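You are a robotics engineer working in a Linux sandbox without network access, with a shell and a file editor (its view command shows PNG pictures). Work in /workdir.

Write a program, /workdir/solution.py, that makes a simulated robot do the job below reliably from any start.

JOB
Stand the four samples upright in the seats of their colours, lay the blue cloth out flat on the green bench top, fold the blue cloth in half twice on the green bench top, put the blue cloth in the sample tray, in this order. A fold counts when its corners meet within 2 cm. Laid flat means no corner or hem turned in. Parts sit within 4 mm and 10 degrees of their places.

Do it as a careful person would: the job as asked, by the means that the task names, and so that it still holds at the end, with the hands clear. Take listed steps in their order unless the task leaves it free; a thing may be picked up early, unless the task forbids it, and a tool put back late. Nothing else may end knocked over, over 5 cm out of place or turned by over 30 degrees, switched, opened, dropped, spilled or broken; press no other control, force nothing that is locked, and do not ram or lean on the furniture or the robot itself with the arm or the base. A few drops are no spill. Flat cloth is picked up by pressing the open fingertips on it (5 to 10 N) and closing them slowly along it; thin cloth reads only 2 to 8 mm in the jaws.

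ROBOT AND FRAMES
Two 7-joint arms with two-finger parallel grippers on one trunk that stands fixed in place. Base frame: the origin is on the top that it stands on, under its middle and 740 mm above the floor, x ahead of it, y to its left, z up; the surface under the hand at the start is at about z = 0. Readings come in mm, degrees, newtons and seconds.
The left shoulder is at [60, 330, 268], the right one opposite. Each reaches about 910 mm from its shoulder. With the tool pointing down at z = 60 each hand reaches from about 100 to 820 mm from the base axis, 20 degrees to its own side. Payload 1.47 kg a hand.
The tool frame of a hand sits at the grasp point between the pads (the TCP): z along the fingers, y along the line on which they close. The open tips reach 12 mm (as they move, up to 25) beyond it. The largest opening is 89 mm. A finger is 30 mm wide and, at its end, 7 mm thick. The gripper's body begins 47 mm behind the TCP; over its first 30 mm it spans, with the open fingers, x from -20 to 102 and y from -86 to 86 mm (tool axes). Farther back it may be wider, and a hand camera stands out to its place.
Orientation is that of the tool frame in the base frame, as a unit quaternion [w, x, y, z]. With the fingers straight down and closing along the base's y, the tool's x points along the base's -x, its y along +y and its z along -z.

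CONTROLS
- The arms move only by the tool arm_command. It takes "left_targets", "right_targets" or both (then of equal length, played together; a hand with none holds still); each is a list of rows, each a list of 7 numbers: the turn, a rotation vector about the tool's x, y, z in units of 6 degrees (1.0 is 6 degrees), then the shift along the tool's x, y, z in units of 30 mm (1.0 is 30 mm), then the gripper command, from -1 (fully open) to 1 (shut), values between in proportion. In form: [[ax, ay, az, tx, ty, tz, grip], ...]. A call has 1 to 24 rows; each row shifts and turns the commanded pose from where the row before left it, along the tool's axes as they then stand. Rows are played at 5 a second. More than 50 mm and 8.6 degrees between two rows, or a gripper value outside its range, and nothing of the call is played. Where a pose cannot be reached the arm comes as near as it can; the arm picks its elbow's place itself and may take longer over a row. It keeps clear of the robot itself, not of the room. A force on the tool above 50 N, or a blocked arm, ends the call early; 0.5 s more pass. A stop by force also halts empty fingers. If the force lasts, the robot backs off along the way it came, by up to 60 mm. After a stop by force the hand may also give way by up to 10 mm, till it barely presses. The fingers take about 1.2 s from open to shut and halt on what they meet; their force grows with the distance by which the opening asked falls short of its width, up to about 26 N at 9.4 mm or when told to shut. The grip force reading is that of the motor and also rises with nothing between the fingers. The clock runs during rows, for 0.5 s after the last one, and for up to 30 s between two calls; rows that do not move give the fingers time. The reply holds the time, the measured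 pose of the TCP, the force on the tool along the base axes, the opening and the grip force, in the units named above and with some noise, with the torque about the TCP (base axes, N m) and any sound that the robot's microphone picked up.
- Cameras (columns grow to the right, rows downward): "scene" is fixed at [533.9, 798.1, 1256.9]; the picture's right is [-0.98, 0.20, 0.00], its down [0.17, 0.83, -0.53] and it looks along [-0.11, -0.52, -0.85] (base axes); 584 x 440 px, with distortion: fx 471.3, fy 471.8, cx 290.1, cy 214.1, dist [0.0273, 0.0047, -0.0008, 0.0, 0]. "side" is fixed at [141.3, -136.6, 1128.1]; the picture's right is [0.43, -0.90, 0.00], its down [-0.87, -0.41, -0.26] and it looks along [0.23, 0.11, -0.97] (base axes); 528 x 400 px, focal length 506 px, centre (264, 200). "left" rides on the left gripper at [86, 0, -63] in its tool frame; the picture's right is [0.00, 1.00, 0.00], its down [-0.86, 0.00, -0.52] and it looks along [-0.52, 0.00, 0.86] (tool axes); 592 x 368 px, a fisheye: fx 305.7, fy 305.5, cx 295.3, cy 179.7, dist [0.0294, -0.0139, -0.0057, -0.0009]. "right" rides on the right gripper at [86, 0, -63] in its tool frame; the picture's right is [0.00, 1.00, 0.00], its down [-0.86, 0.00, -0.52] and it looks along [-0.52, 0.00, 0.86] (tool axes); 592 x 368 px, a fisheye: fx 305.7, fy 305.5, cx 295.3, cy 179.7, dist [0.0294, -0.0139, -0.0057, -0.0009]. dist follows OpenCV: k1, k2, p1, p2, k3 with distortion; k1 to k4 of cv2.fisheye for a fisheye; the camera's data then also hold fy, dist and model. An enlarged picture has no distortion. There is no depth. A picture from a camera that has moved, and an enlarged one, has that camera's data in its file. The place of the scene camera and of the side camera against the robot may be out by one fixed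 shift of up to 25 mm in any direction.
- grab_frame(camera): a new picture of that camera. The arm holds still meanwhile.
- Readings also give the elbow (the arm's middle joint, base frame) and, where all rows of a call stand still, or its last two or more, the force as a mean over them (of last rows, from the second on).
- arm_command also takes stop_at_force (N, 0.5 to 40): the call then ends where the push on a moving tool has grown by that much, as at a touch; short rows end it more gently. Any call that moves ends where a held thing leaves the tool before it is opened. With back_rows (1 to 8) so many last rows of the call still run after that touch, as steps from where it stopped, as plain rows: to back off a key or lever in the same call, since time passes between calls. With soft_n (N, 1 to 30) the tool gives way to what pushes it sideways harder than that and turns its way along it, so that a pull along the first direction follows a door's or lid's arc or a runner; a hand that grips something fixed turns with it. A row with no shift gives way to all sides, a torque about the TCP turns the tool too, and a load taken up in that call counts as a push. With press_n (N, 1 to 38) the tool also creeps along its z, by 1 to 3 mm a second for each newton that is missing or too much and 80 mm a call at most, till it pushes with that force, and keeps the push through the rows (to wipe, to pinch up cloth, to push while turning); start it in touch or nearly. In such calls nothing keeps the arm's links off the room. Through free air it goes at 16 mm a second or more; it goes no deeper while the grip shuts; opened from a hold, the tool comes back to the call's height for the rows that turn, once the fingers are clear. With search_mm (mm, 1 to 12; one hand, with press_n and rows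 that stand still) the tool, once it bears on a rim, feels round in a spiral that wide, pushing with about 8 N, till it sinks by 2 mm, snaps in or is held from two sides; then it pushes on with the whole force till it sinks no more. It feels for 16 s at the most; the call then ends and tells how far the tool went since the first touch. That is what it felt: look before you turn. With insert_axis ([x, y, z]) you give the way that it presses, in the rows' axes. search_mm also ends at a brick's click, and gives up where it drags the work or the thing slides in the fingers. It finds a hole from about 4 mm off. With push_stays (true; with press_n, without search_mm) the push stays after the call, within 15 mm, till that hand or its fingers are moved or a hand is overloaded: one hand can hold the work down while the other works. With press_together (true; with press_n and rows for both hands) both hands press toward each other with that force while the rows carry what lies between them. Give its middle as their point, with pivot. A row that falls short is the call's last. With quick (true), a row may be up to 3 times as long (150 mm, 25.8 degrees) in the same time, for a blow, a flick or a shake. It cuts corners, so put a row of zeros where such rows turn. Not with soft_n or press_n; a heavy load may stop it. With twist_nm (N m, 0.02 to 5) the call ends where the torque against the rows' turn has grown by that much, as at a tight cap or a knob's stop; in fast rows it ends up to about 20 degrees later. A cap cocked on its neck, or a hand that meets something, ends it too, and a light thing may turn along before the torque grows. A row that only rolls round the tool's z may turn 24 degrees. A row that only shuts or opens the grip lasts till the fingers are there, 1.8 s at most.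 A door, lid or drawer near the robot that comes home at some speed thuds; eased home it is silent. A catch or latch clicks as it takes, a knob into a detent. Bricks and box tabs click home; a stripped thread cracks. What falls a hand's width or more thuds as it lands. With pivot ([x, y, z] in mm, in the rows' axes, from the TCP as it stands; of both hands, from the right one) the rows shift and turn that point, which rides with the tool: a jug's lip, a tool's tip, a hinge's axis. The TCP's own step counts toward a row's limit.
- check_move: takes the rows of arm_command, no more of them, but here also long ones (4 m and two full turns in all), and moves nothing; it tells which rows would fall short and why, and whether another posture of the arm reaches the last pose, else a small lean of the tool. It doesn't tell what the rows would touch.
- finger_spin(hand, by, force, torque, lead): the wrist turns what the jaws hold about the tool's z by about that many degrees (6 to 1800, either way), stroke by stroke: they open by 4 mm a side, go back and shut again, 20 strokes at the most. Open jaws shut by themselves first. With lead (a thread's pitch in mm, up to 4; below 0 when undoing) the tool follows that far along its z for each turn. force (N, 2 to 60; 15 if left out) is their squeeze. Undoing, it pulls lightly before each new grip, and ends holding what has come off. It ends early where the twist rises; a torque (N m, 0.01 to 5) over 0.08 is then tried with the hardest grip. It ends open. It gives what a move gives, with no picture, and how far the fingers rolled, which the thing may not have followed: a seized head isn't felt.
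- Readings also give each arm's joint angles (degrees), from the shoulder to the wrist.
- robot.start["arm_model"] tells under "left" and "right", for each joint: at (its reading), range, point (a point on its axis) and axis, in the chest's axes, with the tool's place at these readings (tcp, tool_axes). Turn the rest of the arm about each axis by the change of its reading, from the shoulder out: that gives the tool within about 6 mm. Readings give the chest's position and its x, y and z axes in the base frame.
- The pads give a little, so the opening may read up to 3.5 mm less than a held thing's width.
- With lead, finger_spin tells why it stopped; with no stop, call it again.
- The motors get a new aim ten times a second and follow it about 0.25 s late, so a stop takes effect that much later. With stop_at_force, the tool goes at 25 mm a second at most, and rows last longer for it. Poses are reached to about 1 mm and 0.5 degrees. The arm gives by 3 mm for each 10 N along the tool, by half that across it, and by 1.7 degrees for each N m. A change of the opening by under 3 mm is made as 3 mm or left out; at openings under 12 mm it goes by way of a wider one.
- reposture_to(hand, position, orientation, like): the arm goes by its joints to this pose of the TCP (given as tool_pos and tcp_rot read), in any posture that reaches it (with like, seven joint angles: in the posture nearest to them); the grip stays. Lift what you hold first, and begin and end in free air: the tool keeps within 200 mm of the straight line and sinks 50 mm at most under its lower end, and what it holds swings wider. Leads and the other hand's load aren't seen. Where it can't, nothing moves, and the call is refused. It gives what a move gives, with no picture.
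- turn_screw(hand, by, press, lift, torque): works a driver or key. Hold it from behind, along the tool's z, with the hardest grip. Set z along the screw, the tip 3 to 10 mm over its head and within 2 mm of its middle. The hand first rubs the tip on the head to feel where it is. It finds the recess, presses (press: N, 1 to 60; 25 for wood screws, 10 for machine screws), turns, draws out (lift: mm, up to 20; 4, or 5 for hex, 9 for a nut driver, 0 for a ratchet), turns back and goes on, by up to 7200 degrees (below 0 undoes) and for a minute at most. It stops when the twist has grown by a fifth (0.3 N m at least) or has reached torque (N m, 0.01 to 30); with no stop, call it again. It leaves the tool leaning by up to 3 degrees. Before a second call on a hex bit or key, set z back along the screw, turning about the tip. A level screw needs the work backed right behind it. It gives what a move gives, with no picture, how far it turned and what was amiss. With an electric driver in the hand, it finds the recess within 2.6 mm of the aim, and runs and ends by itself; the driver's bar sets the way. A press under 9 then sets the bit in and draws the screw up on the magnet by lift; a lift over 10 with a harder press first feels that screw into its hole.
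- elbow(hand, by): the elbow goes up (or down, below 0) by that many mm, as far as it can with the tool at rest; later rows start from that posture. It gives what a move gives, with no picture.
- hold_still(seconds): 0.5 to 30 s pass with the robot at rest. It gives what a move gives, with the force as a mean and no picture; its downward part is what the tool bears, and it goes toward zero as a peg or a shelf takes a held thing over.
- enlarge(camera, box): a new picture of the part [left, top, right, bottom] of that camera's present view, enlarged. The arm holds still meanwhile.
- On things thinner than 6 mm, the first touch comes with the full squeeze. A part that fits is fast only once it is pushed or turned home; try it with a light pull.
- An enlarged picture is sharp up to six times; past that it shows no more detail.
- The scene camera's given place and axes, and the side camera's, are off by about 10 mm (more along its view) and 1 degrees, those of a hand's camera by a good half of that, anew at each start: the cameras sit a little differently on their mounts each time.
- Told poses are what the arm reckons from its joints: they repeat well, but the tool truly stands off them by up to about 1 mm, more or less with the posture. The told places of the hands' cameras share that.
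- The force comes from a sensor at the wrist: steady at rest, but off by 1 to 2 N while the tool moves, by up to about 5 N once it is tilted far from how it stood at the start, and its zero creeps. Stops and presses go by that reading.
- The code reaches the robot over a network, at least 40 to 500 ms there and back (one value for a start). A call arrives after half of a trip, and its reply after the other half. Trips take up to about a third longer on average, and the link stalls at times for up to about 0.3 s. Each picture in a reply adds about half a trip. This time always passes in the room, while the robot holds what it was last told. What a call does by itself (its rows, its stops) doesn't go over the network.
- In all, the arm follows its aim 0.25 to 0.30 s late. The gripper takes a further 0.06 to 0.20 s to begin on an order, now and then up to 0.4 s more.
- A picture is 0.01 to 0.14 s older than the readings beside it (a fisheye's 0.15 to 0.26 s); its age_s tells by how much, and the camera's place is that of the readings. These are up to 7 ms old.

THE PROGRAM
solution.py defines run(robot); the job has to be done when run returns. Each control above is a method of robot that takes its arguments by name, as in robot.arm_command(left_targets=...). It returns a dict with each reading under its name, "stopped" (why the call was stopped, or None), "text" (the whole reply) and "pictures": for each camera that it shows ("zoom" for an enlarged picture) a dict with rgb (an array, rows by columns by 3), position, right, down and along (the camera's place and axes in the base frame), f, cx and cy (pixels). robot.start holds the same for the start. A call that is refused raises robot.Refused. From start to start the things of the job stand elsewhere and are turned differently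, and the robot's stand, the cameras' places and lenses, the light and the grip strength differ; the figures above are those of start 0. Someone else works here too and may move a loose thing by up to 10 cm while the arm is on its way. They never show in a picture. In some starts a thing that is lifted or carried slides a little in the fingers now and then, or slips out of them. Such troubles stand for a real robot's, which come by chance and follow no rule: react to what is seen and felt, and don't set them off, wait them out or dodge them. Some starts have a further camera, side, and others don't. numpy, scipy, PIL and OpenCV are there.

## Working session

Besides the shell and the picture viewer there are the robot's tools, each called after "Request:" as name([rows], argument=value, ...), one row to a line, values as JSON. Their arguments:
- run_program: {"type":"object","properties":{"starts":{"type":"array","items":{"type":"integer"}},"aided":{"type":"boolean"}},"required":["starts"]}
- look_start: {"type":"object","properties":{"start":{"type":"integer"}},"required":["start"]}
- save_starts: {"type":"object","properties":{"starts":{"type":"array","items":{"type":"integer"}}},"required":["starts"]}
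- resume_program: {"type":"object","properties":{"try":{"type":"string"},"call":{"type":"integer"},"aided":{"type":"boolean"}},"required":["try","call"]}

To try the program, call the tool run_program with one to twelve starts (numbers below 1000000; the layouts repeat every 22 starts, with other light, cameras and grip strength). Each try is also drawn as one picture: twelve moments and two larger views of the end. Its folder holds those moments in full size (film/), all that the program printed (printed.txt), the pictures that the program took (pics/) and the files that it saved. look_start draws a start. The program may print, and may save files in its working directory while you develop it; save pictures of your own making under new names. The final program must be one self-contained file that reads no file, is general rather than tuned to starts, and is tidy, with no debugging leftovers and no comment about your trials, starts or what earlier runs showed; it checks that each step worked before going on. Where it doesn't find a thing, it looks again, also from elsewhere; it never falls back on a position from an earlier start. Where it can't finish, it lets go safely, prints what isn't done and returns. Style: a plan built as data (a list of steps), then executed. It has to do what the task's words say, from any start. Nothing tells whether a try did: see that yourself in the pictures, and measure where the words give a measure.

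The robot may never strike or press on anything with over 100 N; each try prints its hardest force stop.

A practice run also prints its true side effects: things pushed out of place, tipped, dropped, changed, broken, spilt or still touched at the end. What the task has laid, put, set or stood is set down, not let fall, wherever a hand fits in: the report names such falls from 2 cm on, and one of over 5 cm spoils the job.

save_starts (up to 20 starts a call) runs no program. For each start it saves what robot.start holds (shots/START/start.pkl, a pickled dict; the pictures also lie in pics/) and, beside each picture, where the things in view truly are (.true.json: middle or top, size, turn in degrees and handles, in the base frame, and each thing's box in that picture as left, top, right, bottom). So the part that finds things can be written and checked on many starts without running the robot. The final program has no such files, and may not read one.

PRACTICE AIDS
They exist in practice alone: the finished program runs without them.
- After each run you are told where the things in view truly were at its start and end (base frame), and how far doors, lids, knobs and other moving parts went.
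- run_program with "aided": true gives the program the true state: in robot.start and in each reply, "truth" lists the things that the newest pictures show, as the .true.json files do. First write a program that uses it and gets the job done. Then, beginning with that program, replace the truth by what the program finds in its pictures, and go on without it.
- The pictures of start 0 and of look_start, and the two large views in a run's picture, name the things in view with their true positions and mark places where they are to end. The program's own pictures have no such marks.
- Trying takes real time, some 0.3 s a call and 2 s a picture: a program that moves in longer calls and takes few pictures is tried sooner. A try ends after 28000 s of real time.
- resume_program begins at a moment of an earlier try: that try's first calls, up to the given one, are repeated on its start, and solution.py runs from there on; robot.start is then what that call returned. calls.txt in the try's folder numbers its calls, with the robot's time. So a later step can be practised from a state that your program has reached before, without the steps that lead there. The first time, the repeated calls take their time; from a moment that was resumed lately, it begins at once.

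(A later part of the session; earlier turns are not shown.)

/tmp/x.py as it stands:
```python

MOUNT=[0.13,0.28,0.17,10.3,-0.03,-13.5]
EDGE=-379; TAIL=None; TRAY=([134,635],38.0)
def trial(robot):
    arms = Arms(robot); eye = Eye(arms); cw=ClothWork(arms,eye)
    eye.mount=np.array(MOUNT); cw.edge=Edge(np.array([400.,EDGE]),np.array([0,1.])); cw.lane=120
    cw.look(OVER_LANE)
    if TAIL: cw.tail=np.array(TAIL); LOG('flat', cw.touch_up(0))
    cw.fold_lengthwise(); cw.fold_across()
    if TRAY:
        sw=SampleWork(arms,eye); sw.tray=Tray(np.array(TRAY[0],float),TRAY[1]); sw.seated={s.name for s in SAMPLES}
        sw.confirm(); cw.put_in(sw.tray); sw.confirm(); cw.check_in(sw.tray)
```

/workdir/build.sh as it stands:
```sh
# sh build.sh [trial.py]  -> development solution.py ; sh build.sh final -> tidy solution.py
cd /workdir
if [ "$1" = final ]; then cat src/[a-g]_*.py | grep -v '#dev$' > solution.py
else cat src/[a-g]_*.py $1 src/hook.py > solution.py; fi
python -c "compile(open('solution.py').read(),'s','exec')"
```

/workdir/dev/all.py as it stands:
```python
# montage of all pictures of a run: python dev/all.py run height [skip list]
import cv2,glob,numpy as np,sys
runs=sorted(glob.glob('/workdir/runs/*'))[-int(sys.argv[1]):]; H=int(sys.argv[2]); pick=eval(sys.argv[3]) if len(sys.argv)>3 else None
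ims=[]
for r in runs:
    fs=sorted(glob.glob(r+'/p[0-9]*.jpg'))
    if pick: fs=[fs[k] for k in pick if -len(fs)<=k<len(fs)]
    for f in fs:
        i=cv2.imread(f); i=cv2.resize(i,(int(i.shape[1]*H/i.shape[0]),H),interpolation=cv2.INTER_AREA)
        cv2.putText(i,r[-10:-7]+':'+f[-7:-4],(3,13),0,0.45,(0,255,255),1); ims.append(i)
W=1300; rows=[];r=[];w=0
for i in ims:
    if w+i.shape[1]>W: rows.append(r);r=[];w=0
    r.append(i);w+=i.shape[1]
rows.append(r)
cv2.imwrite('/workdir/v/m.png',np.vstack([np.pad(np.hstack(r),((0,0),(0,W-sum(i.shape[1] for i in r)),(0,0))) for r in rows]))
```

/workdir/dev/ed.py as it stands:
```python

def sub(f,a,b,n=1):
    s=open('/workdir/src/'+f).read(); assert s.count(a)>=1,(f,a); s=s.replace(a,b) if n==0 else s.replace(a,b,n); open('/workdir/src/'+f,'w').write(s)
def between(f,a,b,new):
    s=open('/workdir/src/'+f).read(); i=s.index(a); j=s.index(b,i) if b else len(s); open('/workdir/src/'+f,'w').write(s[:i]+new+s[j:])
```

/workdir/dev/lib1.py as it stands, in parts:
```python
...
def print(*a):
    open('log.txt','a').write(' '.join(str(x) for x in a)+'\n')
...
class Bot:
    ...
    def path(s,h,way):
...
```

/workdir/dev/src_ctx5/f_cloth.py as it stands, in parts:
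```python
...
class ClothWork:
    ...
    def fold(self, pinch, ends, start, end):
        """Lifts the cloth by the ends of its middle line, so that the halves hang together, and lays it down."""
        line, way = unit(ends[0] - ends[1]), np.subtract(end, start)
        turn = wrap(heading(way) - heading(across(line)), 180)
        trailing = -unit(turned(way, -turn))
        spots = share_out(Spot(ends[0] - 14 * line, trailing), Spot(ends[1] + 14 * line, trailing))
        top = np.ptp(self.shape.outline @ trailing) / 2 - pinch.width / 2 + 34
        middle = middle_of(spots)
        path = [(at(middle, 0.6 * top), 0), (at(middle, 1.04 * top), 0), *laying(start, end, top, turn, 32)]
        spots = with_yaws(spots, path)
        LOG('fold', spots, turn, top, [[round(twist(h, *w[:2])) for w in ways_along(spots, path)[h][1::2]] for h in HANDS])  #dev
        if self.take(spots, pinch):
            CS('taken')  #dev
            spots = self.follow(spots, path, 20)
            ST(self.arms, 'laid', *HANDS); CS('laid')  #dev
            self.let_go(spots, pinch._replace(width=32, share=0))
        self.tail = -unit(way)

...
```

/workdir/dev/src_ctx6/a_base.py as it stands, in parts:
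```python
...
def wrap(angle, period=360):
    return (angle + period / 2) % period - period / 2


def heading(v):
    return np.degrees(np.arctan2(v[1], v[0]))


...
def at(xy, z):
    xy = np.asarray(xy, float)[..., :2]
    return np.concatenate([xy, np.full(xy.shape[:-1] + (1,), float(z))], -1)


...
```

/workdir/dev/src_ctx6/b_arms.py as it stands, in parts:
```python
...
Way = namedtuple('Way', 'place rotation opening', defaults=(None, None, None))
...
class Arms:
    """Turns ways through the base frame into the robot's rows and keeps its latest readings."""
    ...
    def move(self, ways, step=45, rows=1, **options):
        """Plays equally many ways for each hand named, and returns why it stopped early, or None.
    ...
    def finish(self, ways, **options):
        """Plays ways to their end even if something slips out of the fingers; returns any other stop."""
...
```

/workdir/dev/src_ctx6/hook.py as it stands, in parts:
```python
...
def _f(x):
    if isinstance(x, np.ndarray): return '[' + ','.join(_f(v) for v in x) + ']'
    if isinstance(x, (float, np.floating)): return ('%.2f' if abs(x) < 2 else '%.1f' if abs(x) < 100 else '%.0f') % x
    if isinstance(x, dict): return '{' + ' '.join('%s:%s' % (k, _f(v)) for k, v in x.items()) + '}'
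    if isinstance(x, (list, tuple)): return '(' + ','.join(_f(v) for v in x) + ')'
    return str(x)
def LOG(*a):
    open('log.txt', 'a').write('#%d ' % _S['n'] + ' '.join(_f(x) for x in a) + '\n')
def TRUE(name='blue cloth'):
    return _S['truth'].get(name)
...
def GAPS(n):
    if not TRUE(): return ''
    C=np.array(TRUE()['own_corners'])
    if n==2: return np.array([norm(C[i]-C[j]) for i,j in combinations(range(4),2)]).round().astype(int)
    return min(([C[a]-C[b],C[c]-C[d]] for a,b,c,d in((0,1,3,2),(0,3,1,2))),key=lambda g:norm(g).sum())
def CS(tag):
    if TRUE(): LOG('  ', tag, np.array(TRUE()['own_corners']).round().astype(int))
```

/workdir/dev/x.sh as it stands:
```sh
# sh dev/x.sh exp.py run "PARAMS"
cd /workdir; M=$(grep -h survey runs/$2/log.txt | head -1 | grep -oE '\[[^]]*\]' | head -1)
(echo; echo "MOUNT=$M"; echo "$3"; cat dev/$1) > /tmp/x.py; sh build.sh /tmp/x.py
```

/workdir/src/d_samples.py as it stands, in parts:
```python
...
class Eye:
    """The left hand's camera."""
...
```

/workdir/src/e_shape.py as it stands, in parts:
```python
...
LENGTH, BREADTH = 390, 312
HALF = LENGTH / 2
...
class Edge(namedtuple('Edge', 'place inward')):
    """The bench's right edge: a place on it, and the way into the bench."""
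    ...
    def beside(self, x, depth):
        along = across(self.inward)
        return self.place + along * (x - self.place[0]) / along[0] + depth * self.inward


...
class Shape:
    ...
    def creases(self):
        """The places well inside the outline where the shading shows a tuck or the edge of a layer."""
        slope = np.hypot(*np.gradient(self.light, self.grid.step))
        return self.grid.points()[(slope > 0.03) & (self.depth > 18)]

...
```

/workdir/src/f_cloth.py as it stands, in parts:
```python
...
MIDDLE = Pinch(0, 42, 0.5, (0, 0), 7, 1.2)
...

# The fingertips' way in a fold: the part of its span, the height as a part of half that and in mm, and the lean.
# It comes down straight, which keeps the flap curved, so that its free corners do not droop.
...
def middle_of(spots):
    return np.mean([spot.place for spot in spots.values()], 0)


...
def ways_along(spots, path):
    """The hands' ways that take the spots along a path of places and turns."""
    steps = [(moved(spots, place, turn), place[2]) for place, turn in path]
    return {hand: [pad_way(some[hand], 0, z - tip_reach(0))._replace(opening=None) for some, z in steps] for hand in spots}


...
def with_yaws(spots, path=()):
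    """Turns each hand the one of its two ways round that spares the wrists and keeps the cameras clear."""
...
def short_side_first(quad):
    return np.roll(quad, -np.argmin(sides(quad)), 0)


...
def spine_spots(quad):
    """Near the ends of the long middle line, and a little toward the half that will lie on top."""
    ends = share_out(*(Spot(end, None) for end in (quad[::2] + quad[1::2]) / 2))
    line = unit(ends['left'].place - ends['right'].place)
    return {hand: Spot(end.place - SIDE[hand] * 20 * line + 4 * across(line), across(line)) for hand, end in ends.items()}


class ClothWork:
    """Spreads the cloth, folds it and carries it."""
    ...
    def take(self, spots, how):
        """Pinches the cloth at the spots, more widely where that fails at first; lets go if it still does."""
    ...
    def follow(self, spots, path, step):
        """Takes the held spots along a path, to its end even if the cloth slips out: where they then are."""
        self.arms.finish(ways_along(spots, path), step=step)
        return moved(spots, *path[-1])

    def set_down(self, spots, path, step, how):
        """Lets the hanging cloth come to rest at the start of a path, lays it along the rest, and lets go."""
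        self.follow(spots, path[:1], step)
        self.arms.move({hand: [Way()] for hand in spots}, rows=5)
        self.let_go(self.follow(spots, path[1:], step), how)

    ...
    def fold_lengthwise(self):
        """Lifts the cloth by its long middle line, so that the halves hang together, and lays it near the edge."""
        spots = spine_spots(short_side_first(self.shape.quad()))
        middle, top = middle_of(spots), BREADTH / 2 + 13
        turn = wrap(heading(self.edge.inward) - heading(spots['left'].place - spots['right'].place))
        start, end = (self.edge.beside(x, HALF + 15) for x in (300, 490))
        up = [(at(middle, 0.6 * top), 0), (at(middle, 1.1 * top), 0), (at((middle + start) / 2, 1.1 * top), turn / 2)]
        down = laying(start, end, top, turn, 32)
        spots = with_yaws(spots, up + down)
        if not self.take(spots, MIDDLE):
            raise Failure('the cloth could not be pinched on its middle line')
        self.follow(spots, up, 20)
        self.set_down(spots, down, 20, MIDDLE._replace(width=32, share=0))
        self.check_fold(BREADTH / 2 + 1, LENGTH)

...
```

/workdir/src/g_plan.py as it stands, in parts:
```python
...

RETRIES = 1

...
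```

Request:
resume_program(try="095_start68", call=170, aided=true)

```text
start 68: the program ran to its end; ended at 527 s after 75 calls; force stops 0; side effects: none; picture: runs/097_start68/film.png
truly, at the start (base frame, mm): green handle middle [154.0, 689.0, 30.0], turned 38.0 degrees; red runner middle [209.0, 612.0, 20.0], turned 38.0 degrees; brass ferrule middle [141.0, 552.0, 27.0], turned 38.0 degrees; black end cap middle [86.0, 630.0, 16.0], turned 38.0 degrees; blue cloth middle [229.0, -89.0, 20.0], its own corners [[209.0, -85.0, 1.0], [250.0, -206.0, 5.0], [254.0, -166.0, 41.0], [125.0, 22.0, 2.0]], 26% lying open; green bench top top [345.0, 245.0, 0.0], turned -90.0 degrees; sample tray top [133.0, 635.0, 4.0], turned 38.0 degrees; sample tray middle [152.0, 611.0, 14.0], turned 38.0 degrees
truly, at the end (base frame, mm): green handle middle [165.0, 455.0, 31.0], turned 37.0 degrees; red runner middle [211.0, 491.0, 21.0], turned 36.0 degrees; brass ferrule middle [256.0, 528.0, 28.0], turned 37.0 degrees; black end cap middle [301.0, 564.0, 17.0], turned 37.0 degrees; blue cloth middle [126.0, 637.0, 8.0], its own corners [[12.0, 673.0, 5.0], [12.0, 671.0, 5.0], [12.0, 674.0, 6.0], [29.0, 667.0, 26.0]], 25% lying open; green bench top top [345.0, 245.0, 0.0], turned -90.0 degrees; sample tray top [134.0, 635.0, 4.0], turned 38.0 degrees; sample tray middle [152.0, 611.0, 14.0], turned 38.0 degrees
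```

```bash
cd /workdir; cut -c1-220 runs/097_start68/log.txt; python dev/all.py 1 210 "[3,5,7,9,10,12,13,14,15]"
```

```text
#5 look 0.99 (((550,169,1),(236,167,1),(236,-216,5),(545,-215,1)),0.97,12.0)
#10 pinched t370 ([388,150,26],[1,0,6],2.0) ([388,-199,26],[1,0,8],2.0)
#21 look 0.51 (((352,26,1),(351,24,1),(352,-367,3),(368,-349,1)),0.50,13.0)
#21 FOLD [-0.23,1.50,-2.8,1.51] 2.9 [5.6,1.65,1.35,3.0] 0 ([1.00,2.0,0.00],[16.0,18.0,-2.0])
#21 lack 39.7
#31 look 0.48 (((351,-11,1),(350,-13,1),(354,-398,-14),(365,-383,-13)),0.50,12.0)
#31 lack 4.2
#31 across [417,-379] [418,-10.1] 21.4
#34 face grip t431 ([418,-404,17],[0,2,6],2.3)
#34    face grip [[351,-11,1],[350,-13,1],[355,-406,5],[368,-393,-6]]
#36 turned t438 ([417,-22,39],[0,0,0],2.0)
#36    turned [[350,-10,1],[349,-11,1],[355,-11,29],[368,-39,31]]
#44 look 0.26 (((350,-10,1),(349,-11,1),(354,-2,6),(369,-18,19)),0.27,19.0)
#44 FOLD [-2.2,2.8,-5.0,3.3] 2.3 [2.4,1.72,0.37,2.7] 4 [1,10,27,11,28,25]
#48   cover handle 697 0.95
#48   cover ferrule 173 1.00
#48   cover runner 1483 0.98
#48   cover end cap 1352 0.51
#54 look 0.26 (((350,-10,1),(349,-11,1),(354,-2,6),(369,-18,19)),0.27,19.0)
#54 FOLD [-2.4,3.5,-5.1,0.79] 1.60 [2.3,1.95,1.50,2.4] 6 [1,10,27,11,28,25]
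#54 carry ([428,-53.9],[0.00,-1.00],-180,0) 47.0 (269,269,283,348,361)
#59 pinched t487 ([430,-50,27],[0,2,7],7.4)
#60 hangs t491 ([427,-186,211],[0,0,0],7.0)
#60    hangs [[352,-165,179],[352,-165,188],[357,-161,198],[365,-178,210]]
#62 carried t502 ([185,566,211],[1,0,0],6.6)
#62    carried [[113,542,179],[113,541,189],[114,546,198],[131,537,211]]
#70   cover handle 697 0.96
#70   cover ferrule 176 1.00
#70   cover runner 1496 0.97
#70   cover end cap 1353 0.53
#75 look 0.25 (((12,673,5),(12,671,5),(12,674,6),(29,667,26)),0.25,26.0)
#75 TRAY [-0.32,-1.51,-5.4,-10.9] 5.6 [1.65,3.8,3.5,1.21] 0 [86.6,105] [2,1,28,3,27,27]
#75 END real 556
```

View /workdir/v/m.png

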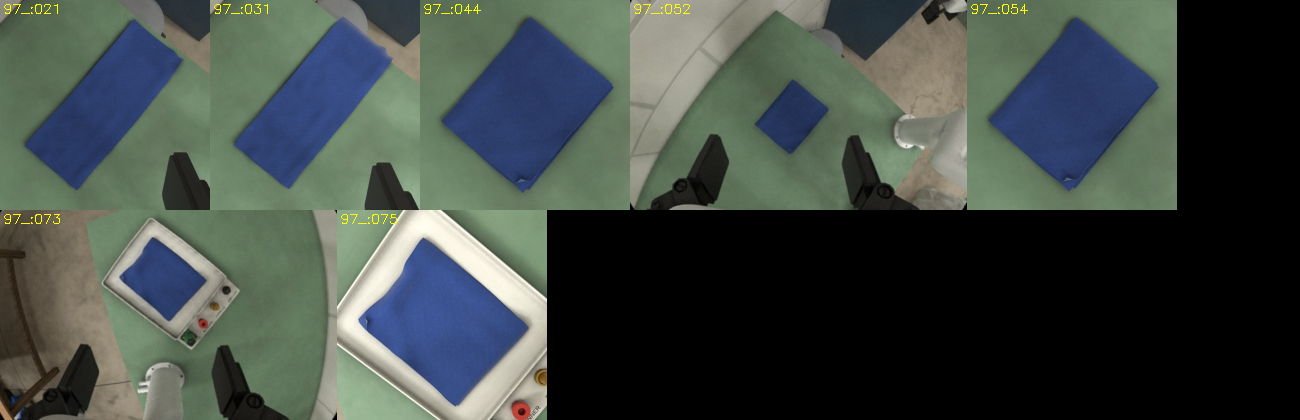

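```bash
cd /workdir; python dev/crease.py 097; cat > dev/e52.py <<'E'
def trial(robot):
    arms = Arms(robot); eye = Eye(arms); self=ClothWork(arms,eye)
    self.edge=Edge(np.array([400.,EDGE]),np.array([0,1.])); self.lane=120
    q=np.array(TRUE()['own_corners'])[:,:2]
    spots = spine_spots(short_side_first(q))
    middle, top = middle_of(spots), BREADTH / 2 + 13
    turn = wrap(heading(self.edge.inward) - heading(spots['left'].place - spots['right'].place))
    start = self.edge.beside(300, HALF + 15)
    up = [(at(middle, 0.6 * top), 0), (at(middle, 1.1 * top), 0), (at((middle + start) / 2, 1.1 * top), turn / 2)]
    down=[(at(start+[d,0],z),turn) for d,z in PROF]
    spots = with_yaws(spots, up+down)
    self.take(spots, MIDDLE)
    self.follow(spots, up+down[:1], 20); arms.move({hand: [Way()] for hand in spots}, rows=5); CS('hang')
    spots2=self.follow(spots, down[1:], STEP); CS('laid')
    LOG(GAPS(1))
E
sh dev/x.sh e52.py 092_start68 "EDGE=-379; STEP=20; PROF=((0,181),(0,173),(85,150),(215,44),(240,32))"
```

```text
097_68 21 FOLD 1 gap  24 *  0/  0/  0    0/  0/  0    0/  0/  0 *  0/  0/  0 all>18 0 >26 0
097_68 44 FOLD 2 gap  27 * 42/  5/  0    0/  0/  0    0/  0/  0    0/  0/  0 all>18 5 >26 0
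097_68 54 FOLD 2 gap  27    0/  0/  0    0/  0/  0    0/  0/  0 * 41/  7/  0 all>18 7 >26 0
097_68 75 TRAY 2 gap  27 * 25/  0/  0    0/  0/  0    0/  0/  0    0/  0/  0 all>18 0 >26 0
```

Request:
resume_program(try="095_start68", call=170, aided=true)

```text
start 68: the program ran to its end; ended at 375 s after 8 calls; force stops 0; side effects: sm cloth is still touched; picture: runs/098_start68/film.png
truly, at the start (base frame, mm): green handle middle [154.0, 689.0, 30.0], turned 38.0 degrees; red runner middle [209.0, 612.0, 20.0], turned 38.0 degrees; brass ferrule middle [141.0, 552.0, 27.0], turned 38.0 degrees; black end cap middle [86.0, 630.0, 16.0], turned 38.0 degrees; blue cloth middle [229.0, -89.0, 20.0], its own corners [[209.0, -85.0, 1.0], [250.0, -206.0, 5.0], [254.0, -166.0, 41.0], [125.0, 22.0, 2.0]], 26% lying open; green bench top top [345.0, 245.0, 0.0], turned -90.0 degrees; sample tray top [133.0, 635.0, 4.0], turned 38.0 degrees; sample tray middle [152.0, 611.0, 14.0], turned 38.0 degrees
truly, at the end (base frame, mm): green handle middle [165.0, 455.0, 31.0], turned 37.0 degrees; red runner middle [211.0, 491.0, 21.0], turned 36.0 degrees; brass ferrule middle [256.0, 528.0, 28.0], turned 37.0 degrees; black end cap middle [301.0, 564.0, 17.0], turned 37.0 degrees; blue cloth middle [473.0, -171.0, 3.0], its own corners [[401.0, 24.0, 1.0], [399.0, 22.0, 1.0], [401.0, -367.0, 3.0], [415.0, -348.0, 1.0]], 47% lying open; green bench top top [345.0, 245.0, 0.0], turned -90.0 degrees; sample tray top [134.0, 635.0, 4.0], turned 38.0 degrees
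```

```bash
cd /workdir; cut -c1-220 runs/098_start68/log.txt
```

```text
#5 pinched t364 ([390,148,26],[2,0,6],2.0) ([388,-195,26],[1,0,6],2.0)
#7    hang [[312,23,10],[305,19,13],[295,-368,13],[316,-358,16]]
#8    laid [[400,24,1],[399,22,1],[401,-367,3],[415,-348,1]]
#8 ([1.00,2.0,0.00],[14.0,19.0,-2.0])
#8 END real 91
```

```bash
cd /workdir; python - <<'E'
s=open('dev/e52.py').read()
s=s.replace("    spots2=self.follow(spots, down[1:], STEP); CS('laid')\n","    for a,b,st in STEP: self.follow(spots, down[a:b], st); CS('%s'%_f(down[b-1][0]))\n")
open('dev/e52.py','w').write(s)
E
sh dev/x.sh e52.py 092_start68 "EDGE=-379; STEP=[(k,k+1,10) for k in range(1,11)]; PROF=((0,181),(0,169),(20,161),(38,153),(55,139),(72,125),(90,110),(108,94),(135,71),(167,44),(190,32))"
```

```text
(no output)
```

Request:
resume_program(try="095_start68", call=170, aided=true)

```text
start 68: the program ran to its end; ended at 390 s after 17 calls; force stops 0; side effects: sm cloth is still touched; picture: runs/099_start68/film.png
truly, at the start (base frame, mm): green handle middle [154.0, 689.0, 30.0], turned 38.0 degrees; red runner middle [209.0, 612.0, 20.0], turned 38.0 degrees; brass ferrule middle [141.0, 552.0, 27.0], turned 38.0 degrees; black end cap middle [86.0, 630.0, 16.0], turned 38.0 degrees; blue cloth middle [229.0, -89.0, 20.0], its own corners [[209.0, -85.0, 1.0], [250.0, -206.0, 5.0], [254.0, -166.0, 41.0], [125.0, 22.0, 2.0]], 26% lying open; green bench top top [345.0, 245.0, 0.0], turned -90.0 degrees; sample tray top [133.0, 635.0, 4.0], turned 38.0 degrees; sample tray middle [152.0, 611.0, 14.0], turned 38.0 degrees
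truly, at the end (base frame, mm): green handle middle [165.0, 455.0, 31.0], turned 37.0 degrees; red runner middle [211.0, 491.0, 21.0], turned 36.0 degrees; brass ferrule middle [256.0, 528.0, 28.0], turned 37.0 degrees; black end cap middle [301.0, 564.0, 17.0], turned 37.0 degrees; blue cloth middle [423.0, -169.0, 3.0], its own corners [[351.0, 27.0, 1.0], [350.0, 23.0, 1.0], [351.0, -366.0, 3.0], [411.0, -306.0, 1.0]], 49% lying open; green bench top top [345.0, 245.0, 0.0], turned -90.0 degrees; sample tray top [134.0, 635.0, 4.0], turned 38.0 degrees
```

```bash
cd /workdir; cut -c1-220 runs/099_start68/log.txt; ls runs/099_start68/film; python - <<'E'
import cv2,glob,numpy as np
fs=sorted(glob.glob('/workdir/runs/099_start68/film/*.png')); print(cv2.imread(fs[0]).shape)
E
```

```text
#5 pinched t369 ([390,148,26],[0,1,9],2.3) ([388,-195,26],[0,0,6],2.0)
#7    hang [[314,25,11],[305,21,14],[294,-366,13],[316,-358,16]]
#8    [300,-169,169] [[313,25,2],[306,21,5],[300,-366,3],[319,-358,6]]
#9    [320,-169,161] [[311,25,1],[305,20,1],[303,-366,1],[330,-352,1]]
#10    [338,-169,153] [[312,24,1],[304,20,1],[303,-366,1],[336,-347,1]]
#11    [355,-169,139] [[306,25,1],[300,20,1],[301,-364,1],[369,-313,2]]
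#12    [372,-169,125] [[306,25,1],[301,20,1],[301,-364,3],[370,-310,1]]
#13    [390,-169,110] [[306,25,1],[302,20,1],[302,-364,4],[370,-309,1]]
#14    [408,-169,94.0] [[307,25,1],[303,20,1],[303,-365,4],[370,-308,1]]
#15    [435,-169,71.0] [[312,25,1],[309,22,1],[307,-365,3],[373,-307,1]]
#16    [467,-169,44.0] [[333,27,1],[329,23,1],[330,-367,3],[393,-307,1]]
#17    [490,-169,32.0] [[351,27,1],[350,23,1],[351,-366,3],[411,-306,1]]
#17 ([1.00,4.0,0.00],[60.0,60.0,-2.0])
#17 END real 153
00_351s.png
01_351s.png
02_351s.png
03_374s.png
04_374s.png
05_374s.png
06_374s.png
07_374s.png
08_374s.png
09_390s.png
10_390s.png
11_390s.png
(400, 640, 3)
```

```bash
cd /workdir; python - <<'E'
s=open('dev/e52.py').read()
s=s.replace("self.follow(spots, down[a:b], st);","arms.finish(ways_along(spots, down[a:b]), step=st, **({'quick':True} if st>50 else {}));")
open('dev/e52.py','w').write(s)
E
sh dev/x.sh e52.py 092_start68 "EDGE=-379; STEP=[(1,9,100)]; PROF=((0,183),(80,160),(160,95),(220,45),(245,32))"
```

```text
(no output)
```

Request:
resume_program(try="095_start68", call=170, aided=true)

```text
start 68: the program ran to its end; ended at 373 s after 8 calls; force stops 0; side effects: sm cloth is still touched; picture: runs/100_start68/film.png
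truly, at the start (base frame, mm): green handle middle [154.0, 689.0, 30.0], turned 38.0 degrees; red runner middle [209.0, 612.0, 20.0], turned 38.0 degrees; brass ferrule middle [141.0, 552.0, 27.0], turned 38.0 degrees; black end cap middle [86.0, 630.0, 16.0], turned 38.0 degrees; blue cloth middle [229.0, -89.0, 20.0], its own corners [[209.0, -85.0, 1.0], [250.0, -206.0, 5.0], [254.0, -166.0, 41.0], [125.0, 22.0, 2.0]], 26% lying open; green bench top top [345.0, 245.0, 0.0], turned -90.0 degrees; sample tray top [133.0, 635.0, 4.0], turned 38.0 degrees; sample tray middle [152.0, 611.0, 14.0], turned 38.0 degrees
truly, at the end (base frame, mm): green handle middle [165.0, 455.0, 31.0], turned 37.0 degrees; red runner middle [211.0, 491.0, 21.0], turned 36.0 degrees; brass ferrule middle [256.0, 528.0, 28.0], turned 37.0 degrees; black end cap middle [301.0, 564.0, 17.0], turned 37.0 degrees; blue cloth middle [478.0, -170.0, 3.0], its own corners [[408.0, 27.0, 1.0], [406.0, 23.0, 1.0], [405.0, -367.0, 3.0], [408.0, -362.0, 1.0]], 48% lying open; green bench top top [345.0, 245.0, 0.0], turned -90.0 degrees; sample tray top [134.0, 635.0, 4.0], turned 38.0 degrees
```

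```bash
cd /workdir; cut -c1-220 runs/100_start68/log.txt
```

```text
#5 pinched t364 ([390,148,26],[1,0,6],2.0) ([388,-195,26],[-1,0,9],2.0)
#7    hang [[315,25,13],[305,22,15],[295,-366,14],[316,-357,17]]
#8 CRASH Traceback (most recent call last):
  File "solution.py", line 1573, in run
    try: _run(_Proxy(robot))
         ~~~~^^^^^^^^^^^^^^^
  File "solution.py", line 1526, in trial
    for a,b,st in STEP: arms.finish(ways_along(spots, down[a:b]), step=st, **({'quick':True} if st>50 else {})); CS('%s'%_f(down[b-1][0]))
                                                                                                                            ~~~~^^^^^
IndexError: list index out of range

#8 END real 70
```

```bash
cd /workdir; sh dev/x.sh e52.py 092_start68 "EDGE=-379; STEP=[(1,6,50)]; PROF=((0,183),(45,172),(90,156),(160,95),(220,45),(245,32))"
```

```text
(no output)
```

Request:
resume_program(try="095_start68", call=170, aided=true)

```text
start 68: the program ran to its end; ended at 378 s after 8 calls; force stops 0; side effects: sm cloth is still touched; picture: runs/101_start68/film.png
truly, at the start (base frame, mm): green handle middle [154.0, 689.0, 30.0], turned 38.0 degrees; red runner middle [209.0, 612.0, 20.0], turned 38.0 degrees; brass ferrule middle [141.0, 552.0, 27.0], turned 38.0 degrees; black end cap middle [86.0, 630.0, 16.0], turned 38.0 degrees; blue cloth middle [229.0, -89.0, 20.0], its own corners [[209.0, -85.0, 1.0], [250.0, -206.0, 5.0], [254.0, -166.0, 41.0], [125.0, 22.0, 2.0]], 26% lying open; green bench top top [345.0, 245.0, 0.0], turned -90.0 degrees; sample tray top [133.0, 635.0, 4.0], turned 38.0 degrees; sample tray middle [152.0, 611.0, 14.0], turned 38.0 degrees
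truly, at the end (base frame, mm): green handle middle [165.0, 455.0, 31.0], turned 37.0 degrees; red runner middle [211.0, 491.0, 21.0], turned 36.0 degrees; brass ferrule middle [256.0, 528.0, 28.0], turned 37.0 degrees; black end cap middle [301.0, 564.0, 17.0], turned 37.0 degrees; blue cloth middle [478.0, -169.0, 3.0], its own corners [[405.0, 25.0, 1.0], [404.0, 24.0, 1.0], [405.0, -366.0, 4.0], [409.0, -360.0, 3.0]], 49% lying open; green bench top top [345.0, 245.0, 0.0], turned -90.0 degrees; sample tray top [134.0, 635.0, 4.0], turned 38.0 degrees
```

```bash
cd /workdir; cut -c1-220 runs/101_start68/log.txt
```

```text
#5 pinched t369 ([390,148,26],[0,0,8],2.3) ([388,-195,26],[0,0,6],2.0)
#7    hang [[314,25,13],[306,22,16],[295,-366,14],[316,-358,17]]
#8    [545,-169,32.0] [[405,25,1],[404,24,1],[405,-366,4],[409,-360,3]]
#8 ([1.00,1.00,0.00],[4.0,6.0,-1.00])
#8 END real 74
```

```bash
cd /workdir; python - <<'E'
exec(open('dev/ed.py').read())
sub('e_shape.py','(self.depth > 18)','(self.depth > 12)')
sub('f_cloth.py','''        self.arms.finish(ways_along(spots, path), step=step)
''','''        self.arms.finish(ways_along(spots, path), step=step, quick=step > 50)
''')
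sub('f_cloth.py','self.follow(spots, path[:1], step)','self.follow(spots, path[:1], min(step, 33))')
sub('f_cloth.py','''# The fingertips' way in a fold:''','''# How far on and how high the hands are as they lay the doubled cloth. Done briskly, the hems trail before they land.
SWEEP = ((0, 183), (80, 160), (160, 95), (220, 45), (245, 32))

# The fingertips' way in a fold:''')
between('f_cloth.py','''        middle, top = middle_of(spots), BREADTH / 2 + 13''','''        spots = with_yaws(spots, up + down)
        if not self.take(spots, MIDDLE)''','''        middle = middle_of(spots)
        turn = wrap(heading(self.edge.inward) - heading(spots['left'].place - spots['right'].place))
        down = [(at(self.edge.beside(285 + on, HALF + 15), z), turn) for on, z in SWEEP]
        up = [(at(middle, 100), 0), (at(middle, 186), 0), (at((middle + down[0][0][:2]) / 2, 186), turn / 2)]
''')
sub('f_cloth.py','self.set_down(spots, down, 20, MIDDLE._replace(width=32, share=0))','self.set_down(spots, down, 105, MIDDLE._replace(width=32, share=0))')
sub('g_plan.py','RETRIES = 1','RETRIES = 2')
E
sh build.sh
```

```text
(no output)
```

Request:
run_program(starts=[66,67,70,71,72,73,74,75], aided=true)

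```text
start 66: the program ran to its end; ended at 950 s after 442 calls; force stops 0; side effects: none; picture: runs/102_start66/film.png
truly, at the start (base frame, mm): green handle middle [409.0, 406.0, 30.0], turned -18.0 degrees; red runner middle [374.0, 317.0, 20.0], turned -18.0 degrees; brass ferrule middle [287.0, 341.0, 27.0], turned -18.0 degrees; black end cap middle [322.0, 429.0, 16.0], turned -18.0 degrees; blue cloth middle [226.0, -231.0, 23.0], its own corners [[221.0, -230.0, 1.0], [271.0, -331.0, 24.0], [280.0, -272.0, 63.0], [128.0, -118.0, 2.0]], 22% lying open; green bench top top [345.0, 95.0, 0.0], turned -90.0 degrees; sample tray top [352.0, 393.0, 4.0], turned -18.0 degrees; sample tray middle [343.0, 365.0, 14.0], turned -18.0 degrees
truly, at the end (base frame, mm): green handle middle [222.0, 269.0, 31.0], turned -19.0 degrees; red runner middle [277.0, 250.0, 21.0], turned -19.0 degrees; brass ferrule middle [331.0, 231.0, 28.0], turned -18.0 degrees; black end cap middle [386.0, 212.0, 17.0], turned -35.0 degrees; blue cloth middle [465.0, -248.0, 2.0], its own corners [[390.0, -149.0, 4.0], [396.0, -160.0, 5.0], [394.0, -157.0, 1.0], [388.0, -160.0, 1.0]], 26% lying open; green bench top top [345.0, 95.0, 0.0], turned -90.0 degrees; sample tray top [355.0, 392.0, 4.0], turned -19.0 degrees
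Could not check the tray: a sample has left its seat
Could not stand the end cap in its seat: the end cap is not in its seat
Could not stand the end cap in its seat: the end cap is not in its seat
Not done: stand the end cap in its seat; find room for the cloth; lay the cloth flat; fold the cloth once; fold the cloth again; check the tray; put the cloth in the tray; check the samples; check the cloth in the tray

start 67: the program ran to its end; ended at 2847 s after 1398 calls; force stops 0; side effects: none; picture: runs/102_start67/film.png
truly, at the start (base frame, mm): green handle middle [107.0, 534.0, 30.0], turned -170.0 degrees; red runner middle [96.0, 629.0, 20.0], turned -171.0 degrees; brass ferrule middle [184.0, 648.0, 27.0], turned -170.0 degrees; black end cap middle [195.0, 554.0, 16.0], turned -170.0 degrees; blue cloth middle [177.0, -124.0, 20.0], its own corners [[197.0, -102.0, 3.0], [241.0, -237.0, 3.0], [203.0, -192.0, 41.0], [73.0, 0.0, 1.0]], 28% lying open; green bench top top [345.0, 195.0, 0.0], turned -90.0 degrees; sample tray top [151.0, 572.0, 4.0], turned -170.0 degrees; sample tray middle [146.0, 602.0, 14.0], turned -170.0 degrees
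truly, at the end (base frame, mm): green handle middle [210.0, 744.0, 31.0], turned -172.0 degrees; red runner middle [153.0, 735.0, 21.0], turned -170.0 degrees; brass ferrule middle [95.0, 726.0, 28.0], turned -170.0 degrees; black end cap middle [39.0, 715.0, 17.0], turned -171.0 degrees; blue cloth middle [469.0, -220.0, 3.0], its own corners [[399.0, -23.0, 14.0], [404.0, -24.0, 1.0], [402.0, -421.0, 6.0], [404.0, -406.0, 10.0]], 50% lying open; green bench top top [345.0, 195.0, 0.0], turned -90.0 degrees; sample tray top [151.0, 572.0, 4.0], turned -170.0 degrees
Could not check the cloth in the tray: the cloth is not in the tray
Could not fold the cloth again: the fold's corners do not meet
Could not fold the cloth once: the fold's corners do not meet
Not done: fold the cloth once; fold the cloth again; check the tray; put the cloth in the tray; check the samples; check the cloth in the tray

start 70: the program ran to its end; ended at 1638 s after 768 calls; force stops 1, the hardest at 77 N; side effects: pressed on wallx+ with the arm or base; picture: runs/102_start70/film.png
truly, at the start (base frame, mm): green handle middle [290.0, 652.0, 30.0], turned -87.0 degrees; red runner middle [195.0, 651.0, 20.0], turned -87.0 degrees; brass ferrule middle [184.0, 741.0, 27.0], turned -87.0 degrees; black end cap middle [280.0, 741.0, 16.0], turned -87.0 degrees; blue cloth middle [133.0, -165.0, 22.0], its own corners [[142.0, -166.0, 1.0], [189.0, -252.0, 28.0], [119.0, -257.0, 1.0], [19.0, -88.0, 1.0]], 26% lying open; green bench top top [295.0, 245.0, 0.0], turned -90.0 degrees; sample tray top [257.0, 700.0, 4.0], turned -87.0 degrees; sample tray middle [227.0, 698.0, 14.0], turned -87.0 degrees
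truly, at the end (base frame, mm): green handle middle [92.0, 780.0, 31.0], turned -87.0 degrees; red runner middle [94.0, 721.0, 21.0], turned -86.0 degrees; brass ferrule middle [98.0, 664.0, 28.0], turned -87.0 degrees; black end cap middle [101.0, 606.0, 17.0], turned -86.0 degrees; blue cloth middle [462.0, -100.0, 3.0], its own corners [[385.0, -9.0, 1.0], [390.0, -10.0, 1.0], [399.0, -8.0, 20.0], [385.0, -6.0, 6.0]], 26% lying open; green bench top top [295.0, 245.0, 0.0], turned -90.0 degrees; sample tray top [256.0, 702.0, 4.0], turned -87.0 degrees
Could not lay the cloth flat: the cloth does not lie flat
Could not check the tray: a sample has left its seat
Could not stand the handle in its seat: the handle is not in its seat
Not done: stand the handle in its seat; stand the ferrule in its seat; stand the runner in its seat; stand the end cap in its seat; find room for the cloth; lay the cloth flat; fold the cloth once; fold the cloth again; check the tray; put the cloth in the tray; check the samples; check the cloth in the tray

start 71: the program ran to its end; ended at 2289 s after 1023 calls; force stops 0; side effects: none; picture: runs/102_start71/film.png
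truly, at the start (base frame, mm): green handle middle [285.0, 641.0, 30.0], turned -19.0 degrees; red runner middle [249.0, 553.0, 20.0], turned -19.0 degrees; brass ferrule middle [163.0, 578.0, 27.0], turned -19.0 degrees; black end cap middle [198.0, 666.0, 16.0], turned -19.0 degrees; blue cloth middle [185.0, -172.0, 26.0], its own corners [[196.0, -171.0, 1.0], [189.0, -288.0, 7.0], [232.0, -222.0, 52.0], [94.0, -61.0, 2.0]], 20% lying open; green bench top top [345.0, 195.0, 0.0], turned -90.0 degrees; sample tray top [228.0, 629.0, 4.0], turned -19.0 degrees; sample tray middle [218.0, 601.0, 14.0], turned -19.0 degrees
truly, at the end (base frame, mm): green handle middle [93.0, 500.0, 31.0], turned -21.0 degrees; red runner middle [147.0, 480.0, 21.0], turned -20.0 degrees; brass ferrule middle [202.0, 461.0, 28.0], turned -19.0 degrees; black end cap middle [257.0, 441.0, 17.0], turned -31.0 degrees; blue cloth middle [404.0, 12.0, 2.0], its own corners [[209.0, 164.0, 2.0], [220.0, -129.0, 1.0], [597.0, -139.0, 6.0], [596.0, 155.0, 5.0]], 96% lying open; green bench top top [345.0, 195.0, 0.0], turned -90.0 degrees; sample tray top [229.0, 621.0, 4.0], turned -20.0 degrees
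Could not fold the cloth again: the fold's corners do not meet
Could not fold the cloth once: the fold's corners do not meet
Could not lay the cloth flat: the cloth does not lie flat
Not done: lay the cloth flat; fold the cloth once; fold the cloth again; check the tray; put the cloth in the tray; check the samples; check the cloth in the tray

start 72: the program ran to its end; ended at 6510 s after 2940 calls; force stops 0; side effects: none; picture: runs/102_start72/film.png
truly, at the start (base frame, mm): green handle middle [226.0, 604.0, 30.0], turned -52.0 degrees; red runner middle [148.0, 550.0, 20.0], turned -53.0 degrees; brass ferrule middle [89.0, 618.0, 27.0], turned -52.0 degrees; black end cap middle [167.0, 672.0, 16.0], turned -52.0 degrees; blue cloth middle [216.0, -97.0, 24.0], its own corners [[213.0, -100.0, 3.0], [248.0, -190.0, 25.0], [156.0, -162.0, 3.0], [126.0, 23.0, 2.0]], 23% lying open; green bench top top [345.0, 245.0, 0.0], turned -90.0 degrees; sample tray top [172.0, 625.0, 4.0], turned -52.0 degrees; sample tray middle [148.0, 607.0, 14.0], turned -52.0 degrees
truly, at the end (base frame, mm): green handle middle [-9.0, 598.0, 31.0], turned -53.0 degrees; red runner middle [27.0, 551.0, 21.0], turned -50.0 degrees; brass ferrule middle [61.0, 505.0, 28.0], turned -51.0 degrees; black end cap middle [96.0, 459.0, 17.0], turned -50.0 degrees; blue cloth middle [468.0, -170.0, 3.0], its own corners [[399.0, -368.0, 18.0], [408.0, -345.0, 1.0], [400.0, 31.0, 1.0], [415.0, 10.0, 23.0]], 50% lying open; green bench top top [345.0, 245.0, 0.0], turned -90.0 degrees; sample tray top [171.0, 625.0, 4.0], turned -53.0 degrees
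Could not lay the cloth flat: the cloth does not lie flat
Could not lay the cloth flat: the cloth does not lie flat
Could not fold the cloth once: the fold's corners do not meet
Not done: fold the cloth once; fold the cloth again; check the tray; put the cloth in the tray; check the samples; check the cloth in the tray

start 73: the program ran to its end; ended at 1406 s after 662 calls; force stops 0; side effects: none; picture: runs/102_start73/film.png
truly, at the start (base frame, mm): green handle middle [239.0, 626.0, 30.0], turned -5.0 degrees; red runner middle [226.0, 532.0, 20.0], turned -5.0 degrees; brass ferrule middle [136.0, 535.0, 27.0], turned -5.0 degrees; black end cap middle [149.0, 629.0, 16.0], turned -5.0 degrees; blue cloth middle [164.0, -154.0, 19.0], its own corners [[159.0, -167.0, 1.0], [194.0, -268.0, 13.0], [179.0, -233.0, 1.0], [24.0, -58.0, 1.0]], 29% lying open; green bench top top [345.0, 195.0, 0.0], turned -90.0 degrees; sample tray top [187.0, 601.0, 4.0], turned -5.0 degrees; sample tray middle [184.0, 571.0, 14.0], turned -5.0 degrees
truly, at the end (base frame, mm): green handle middle [82.0, 453.0, 31.0], turned -9.0 degrees; red runner middle [140.0, 447.0, 21.0], turned -5.0 degrees; brass ferrule middle [197.0, 441.0, 28.0], turned -5.0 degrees; black end cap middle [254.0, 435.0, 17.0], turned -3.0 degrees; blue cloth middle [194.0, 603.0, 15.0], its own corners [[121.0, 703.0, 7.0], [242.0, 624.0, 5.0], [127.0, 709.0, 23.0], [139.0, 691.0, 24.0]], 23% lying open; green bench top top [345.0, 195.0, 0.0], turned -90.0 degrees; sample tray top [184.0, 603.0, 4.0], turned -6.0 degrees; sample tray middle [181.0, 573.0, 14.0], turned -6.0 degrees
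Could not check the samples: the sample tray was not found
Done.

start 74: the program ran to its end; ended at 1053 s after 449 calls; force stops 0; side effects: none; picture: runs/102_start74/film.png
truly, at the start (base frame, mm): green handle middle [222.0, 587.0, 30.0], turned 97.0 degrees; red runner middle [317.0, 594.0, 20.0], turned 97.0 degrees; brass ferrule middle [333.0, 505.0, 27.0], turned 97.0 degrees; black end cap middle [238.0, 498.0, 16.0], turned 97.0 degrees; blue cloth middle [176.0, -153.0, 23.0], its own corners [[178.0, -164.0, 1.0], [222.0, -289.0, 3.0], [211.0, -192.0, 66.0], [114.0, -47.0, 1.0]], 23% lying open; green bench top top [345.0, 95.0, 0.0], turned -90.0 degrees; sample tray top [258.0, 541.0, 4.0], turned 97.0 degrees; sample tray middle [288.0, 545.0, 14.0], turned 97.0 degrees
truly, at the end (base frame, mm): green handle middle [428.0, 474.0, 31.0], turned 97.0 degrees; red runner middle [421.0, 531.0, 21.0], turned 95.0 degrees; brass ferrule middle [414.0, 589.0, 28.0], turned 95.0 degrees; black end cap middle [407.0, 646.0, 17.0], turned 95.0 degrees; blue cloth middle [462.0, -252.0, 3.0], its own corners [[384.0, -155.0, 2.0], [392.0, -157.0, 4.0], [390.0, -160.0, 1.0], [388.0, -163.0, 1.0]], 27% lying open; green bench top top [345.0, 95.0, 0.0], turned -90.0 degrees; sample tray top [258.0, 541.0, 4.0], turned 97.0 degrees; sample tray middle [288.0, 544.0, 14.0], turned 97.0 degrees
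Could not check the tray: a sample has left its seat
Could not stand the handle in its seat: the handle is not in its seat
Could not stand the handle in its seat: the handle is not in its seat
Not done: stand the handle in its seat; stand the ferrule in its seat; stand the runner in its seat; stand the end cap in its seat; find room for the cloth; lay the cloth flat; fold the cloth once; fold the cloth again; check the tray; put the cloth in the tray; check the samples; check the cloth in the tray

start 75: the program ran to its end; ended at 2119 s after 960 calls; force stops 0; side effects: none; picture: runs/102_start75/film.png
truly, at the start (base frame, mm): green handle middle [267.0, 494.0, 30.0], turned -99.0 degrees; red runner middle [174.0, 514.0, 20.0], turned -99.0 degrees; brass ferrule middle [183.0, 604.0, 27.0], turned -99.0 degrees; black end cap middle [276.0, 584.0, 16.0], turned -99.0 degrees; blue cloth middle [137.0, -79.0, 24.0], its own corners [[156.0, -78.0, 1.0], [148.0, -187.0, 31.0], [162.0, -126.0, 59.0], [86.0, 54.0, 2.0]], 21% lying open; green bench top top [295.0, 245.0, 0.0], turned -90.0 degrees; sample tray top [245.0, 548.0, 4.0], turned -99.0 degrees; sample tray middle [215.0, 553.0, 14.0], turned -99.0 degrees
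truly, at the end (base frame, mm): green handle middle [101.0, 660.0, 31.0], turned -100.0 degrees; red runner middle [92.0, 603.0, 21.0], turned -99.0 degrees; brass ferrule middle [82.0, 545.0, 28.0], turned -99.0 degrees; black end cap middle [73.0, 488.0, 17.0], turned -99.0 degrees; blue cloth middle [248.0, 550.0, 9.0], its own corners [[142.0, 492.0, 5.0], [157.0, 489.0, 12.0], [150.0, 492.0, 6.0], [148.0, 497.0, 5.0]], 24% lying open; green bench top top [295.0, 245.0, 0.0], turned -90.0 degrees; sample tray top [245.0, 548.0, 4.0], turned -99.0 degrees; sample tray middle [215.0, 553.0, 14.0], turned -99.0 degrees
Could not put the cloth in the tray: the folded cloth could not be picked up
Done.
```

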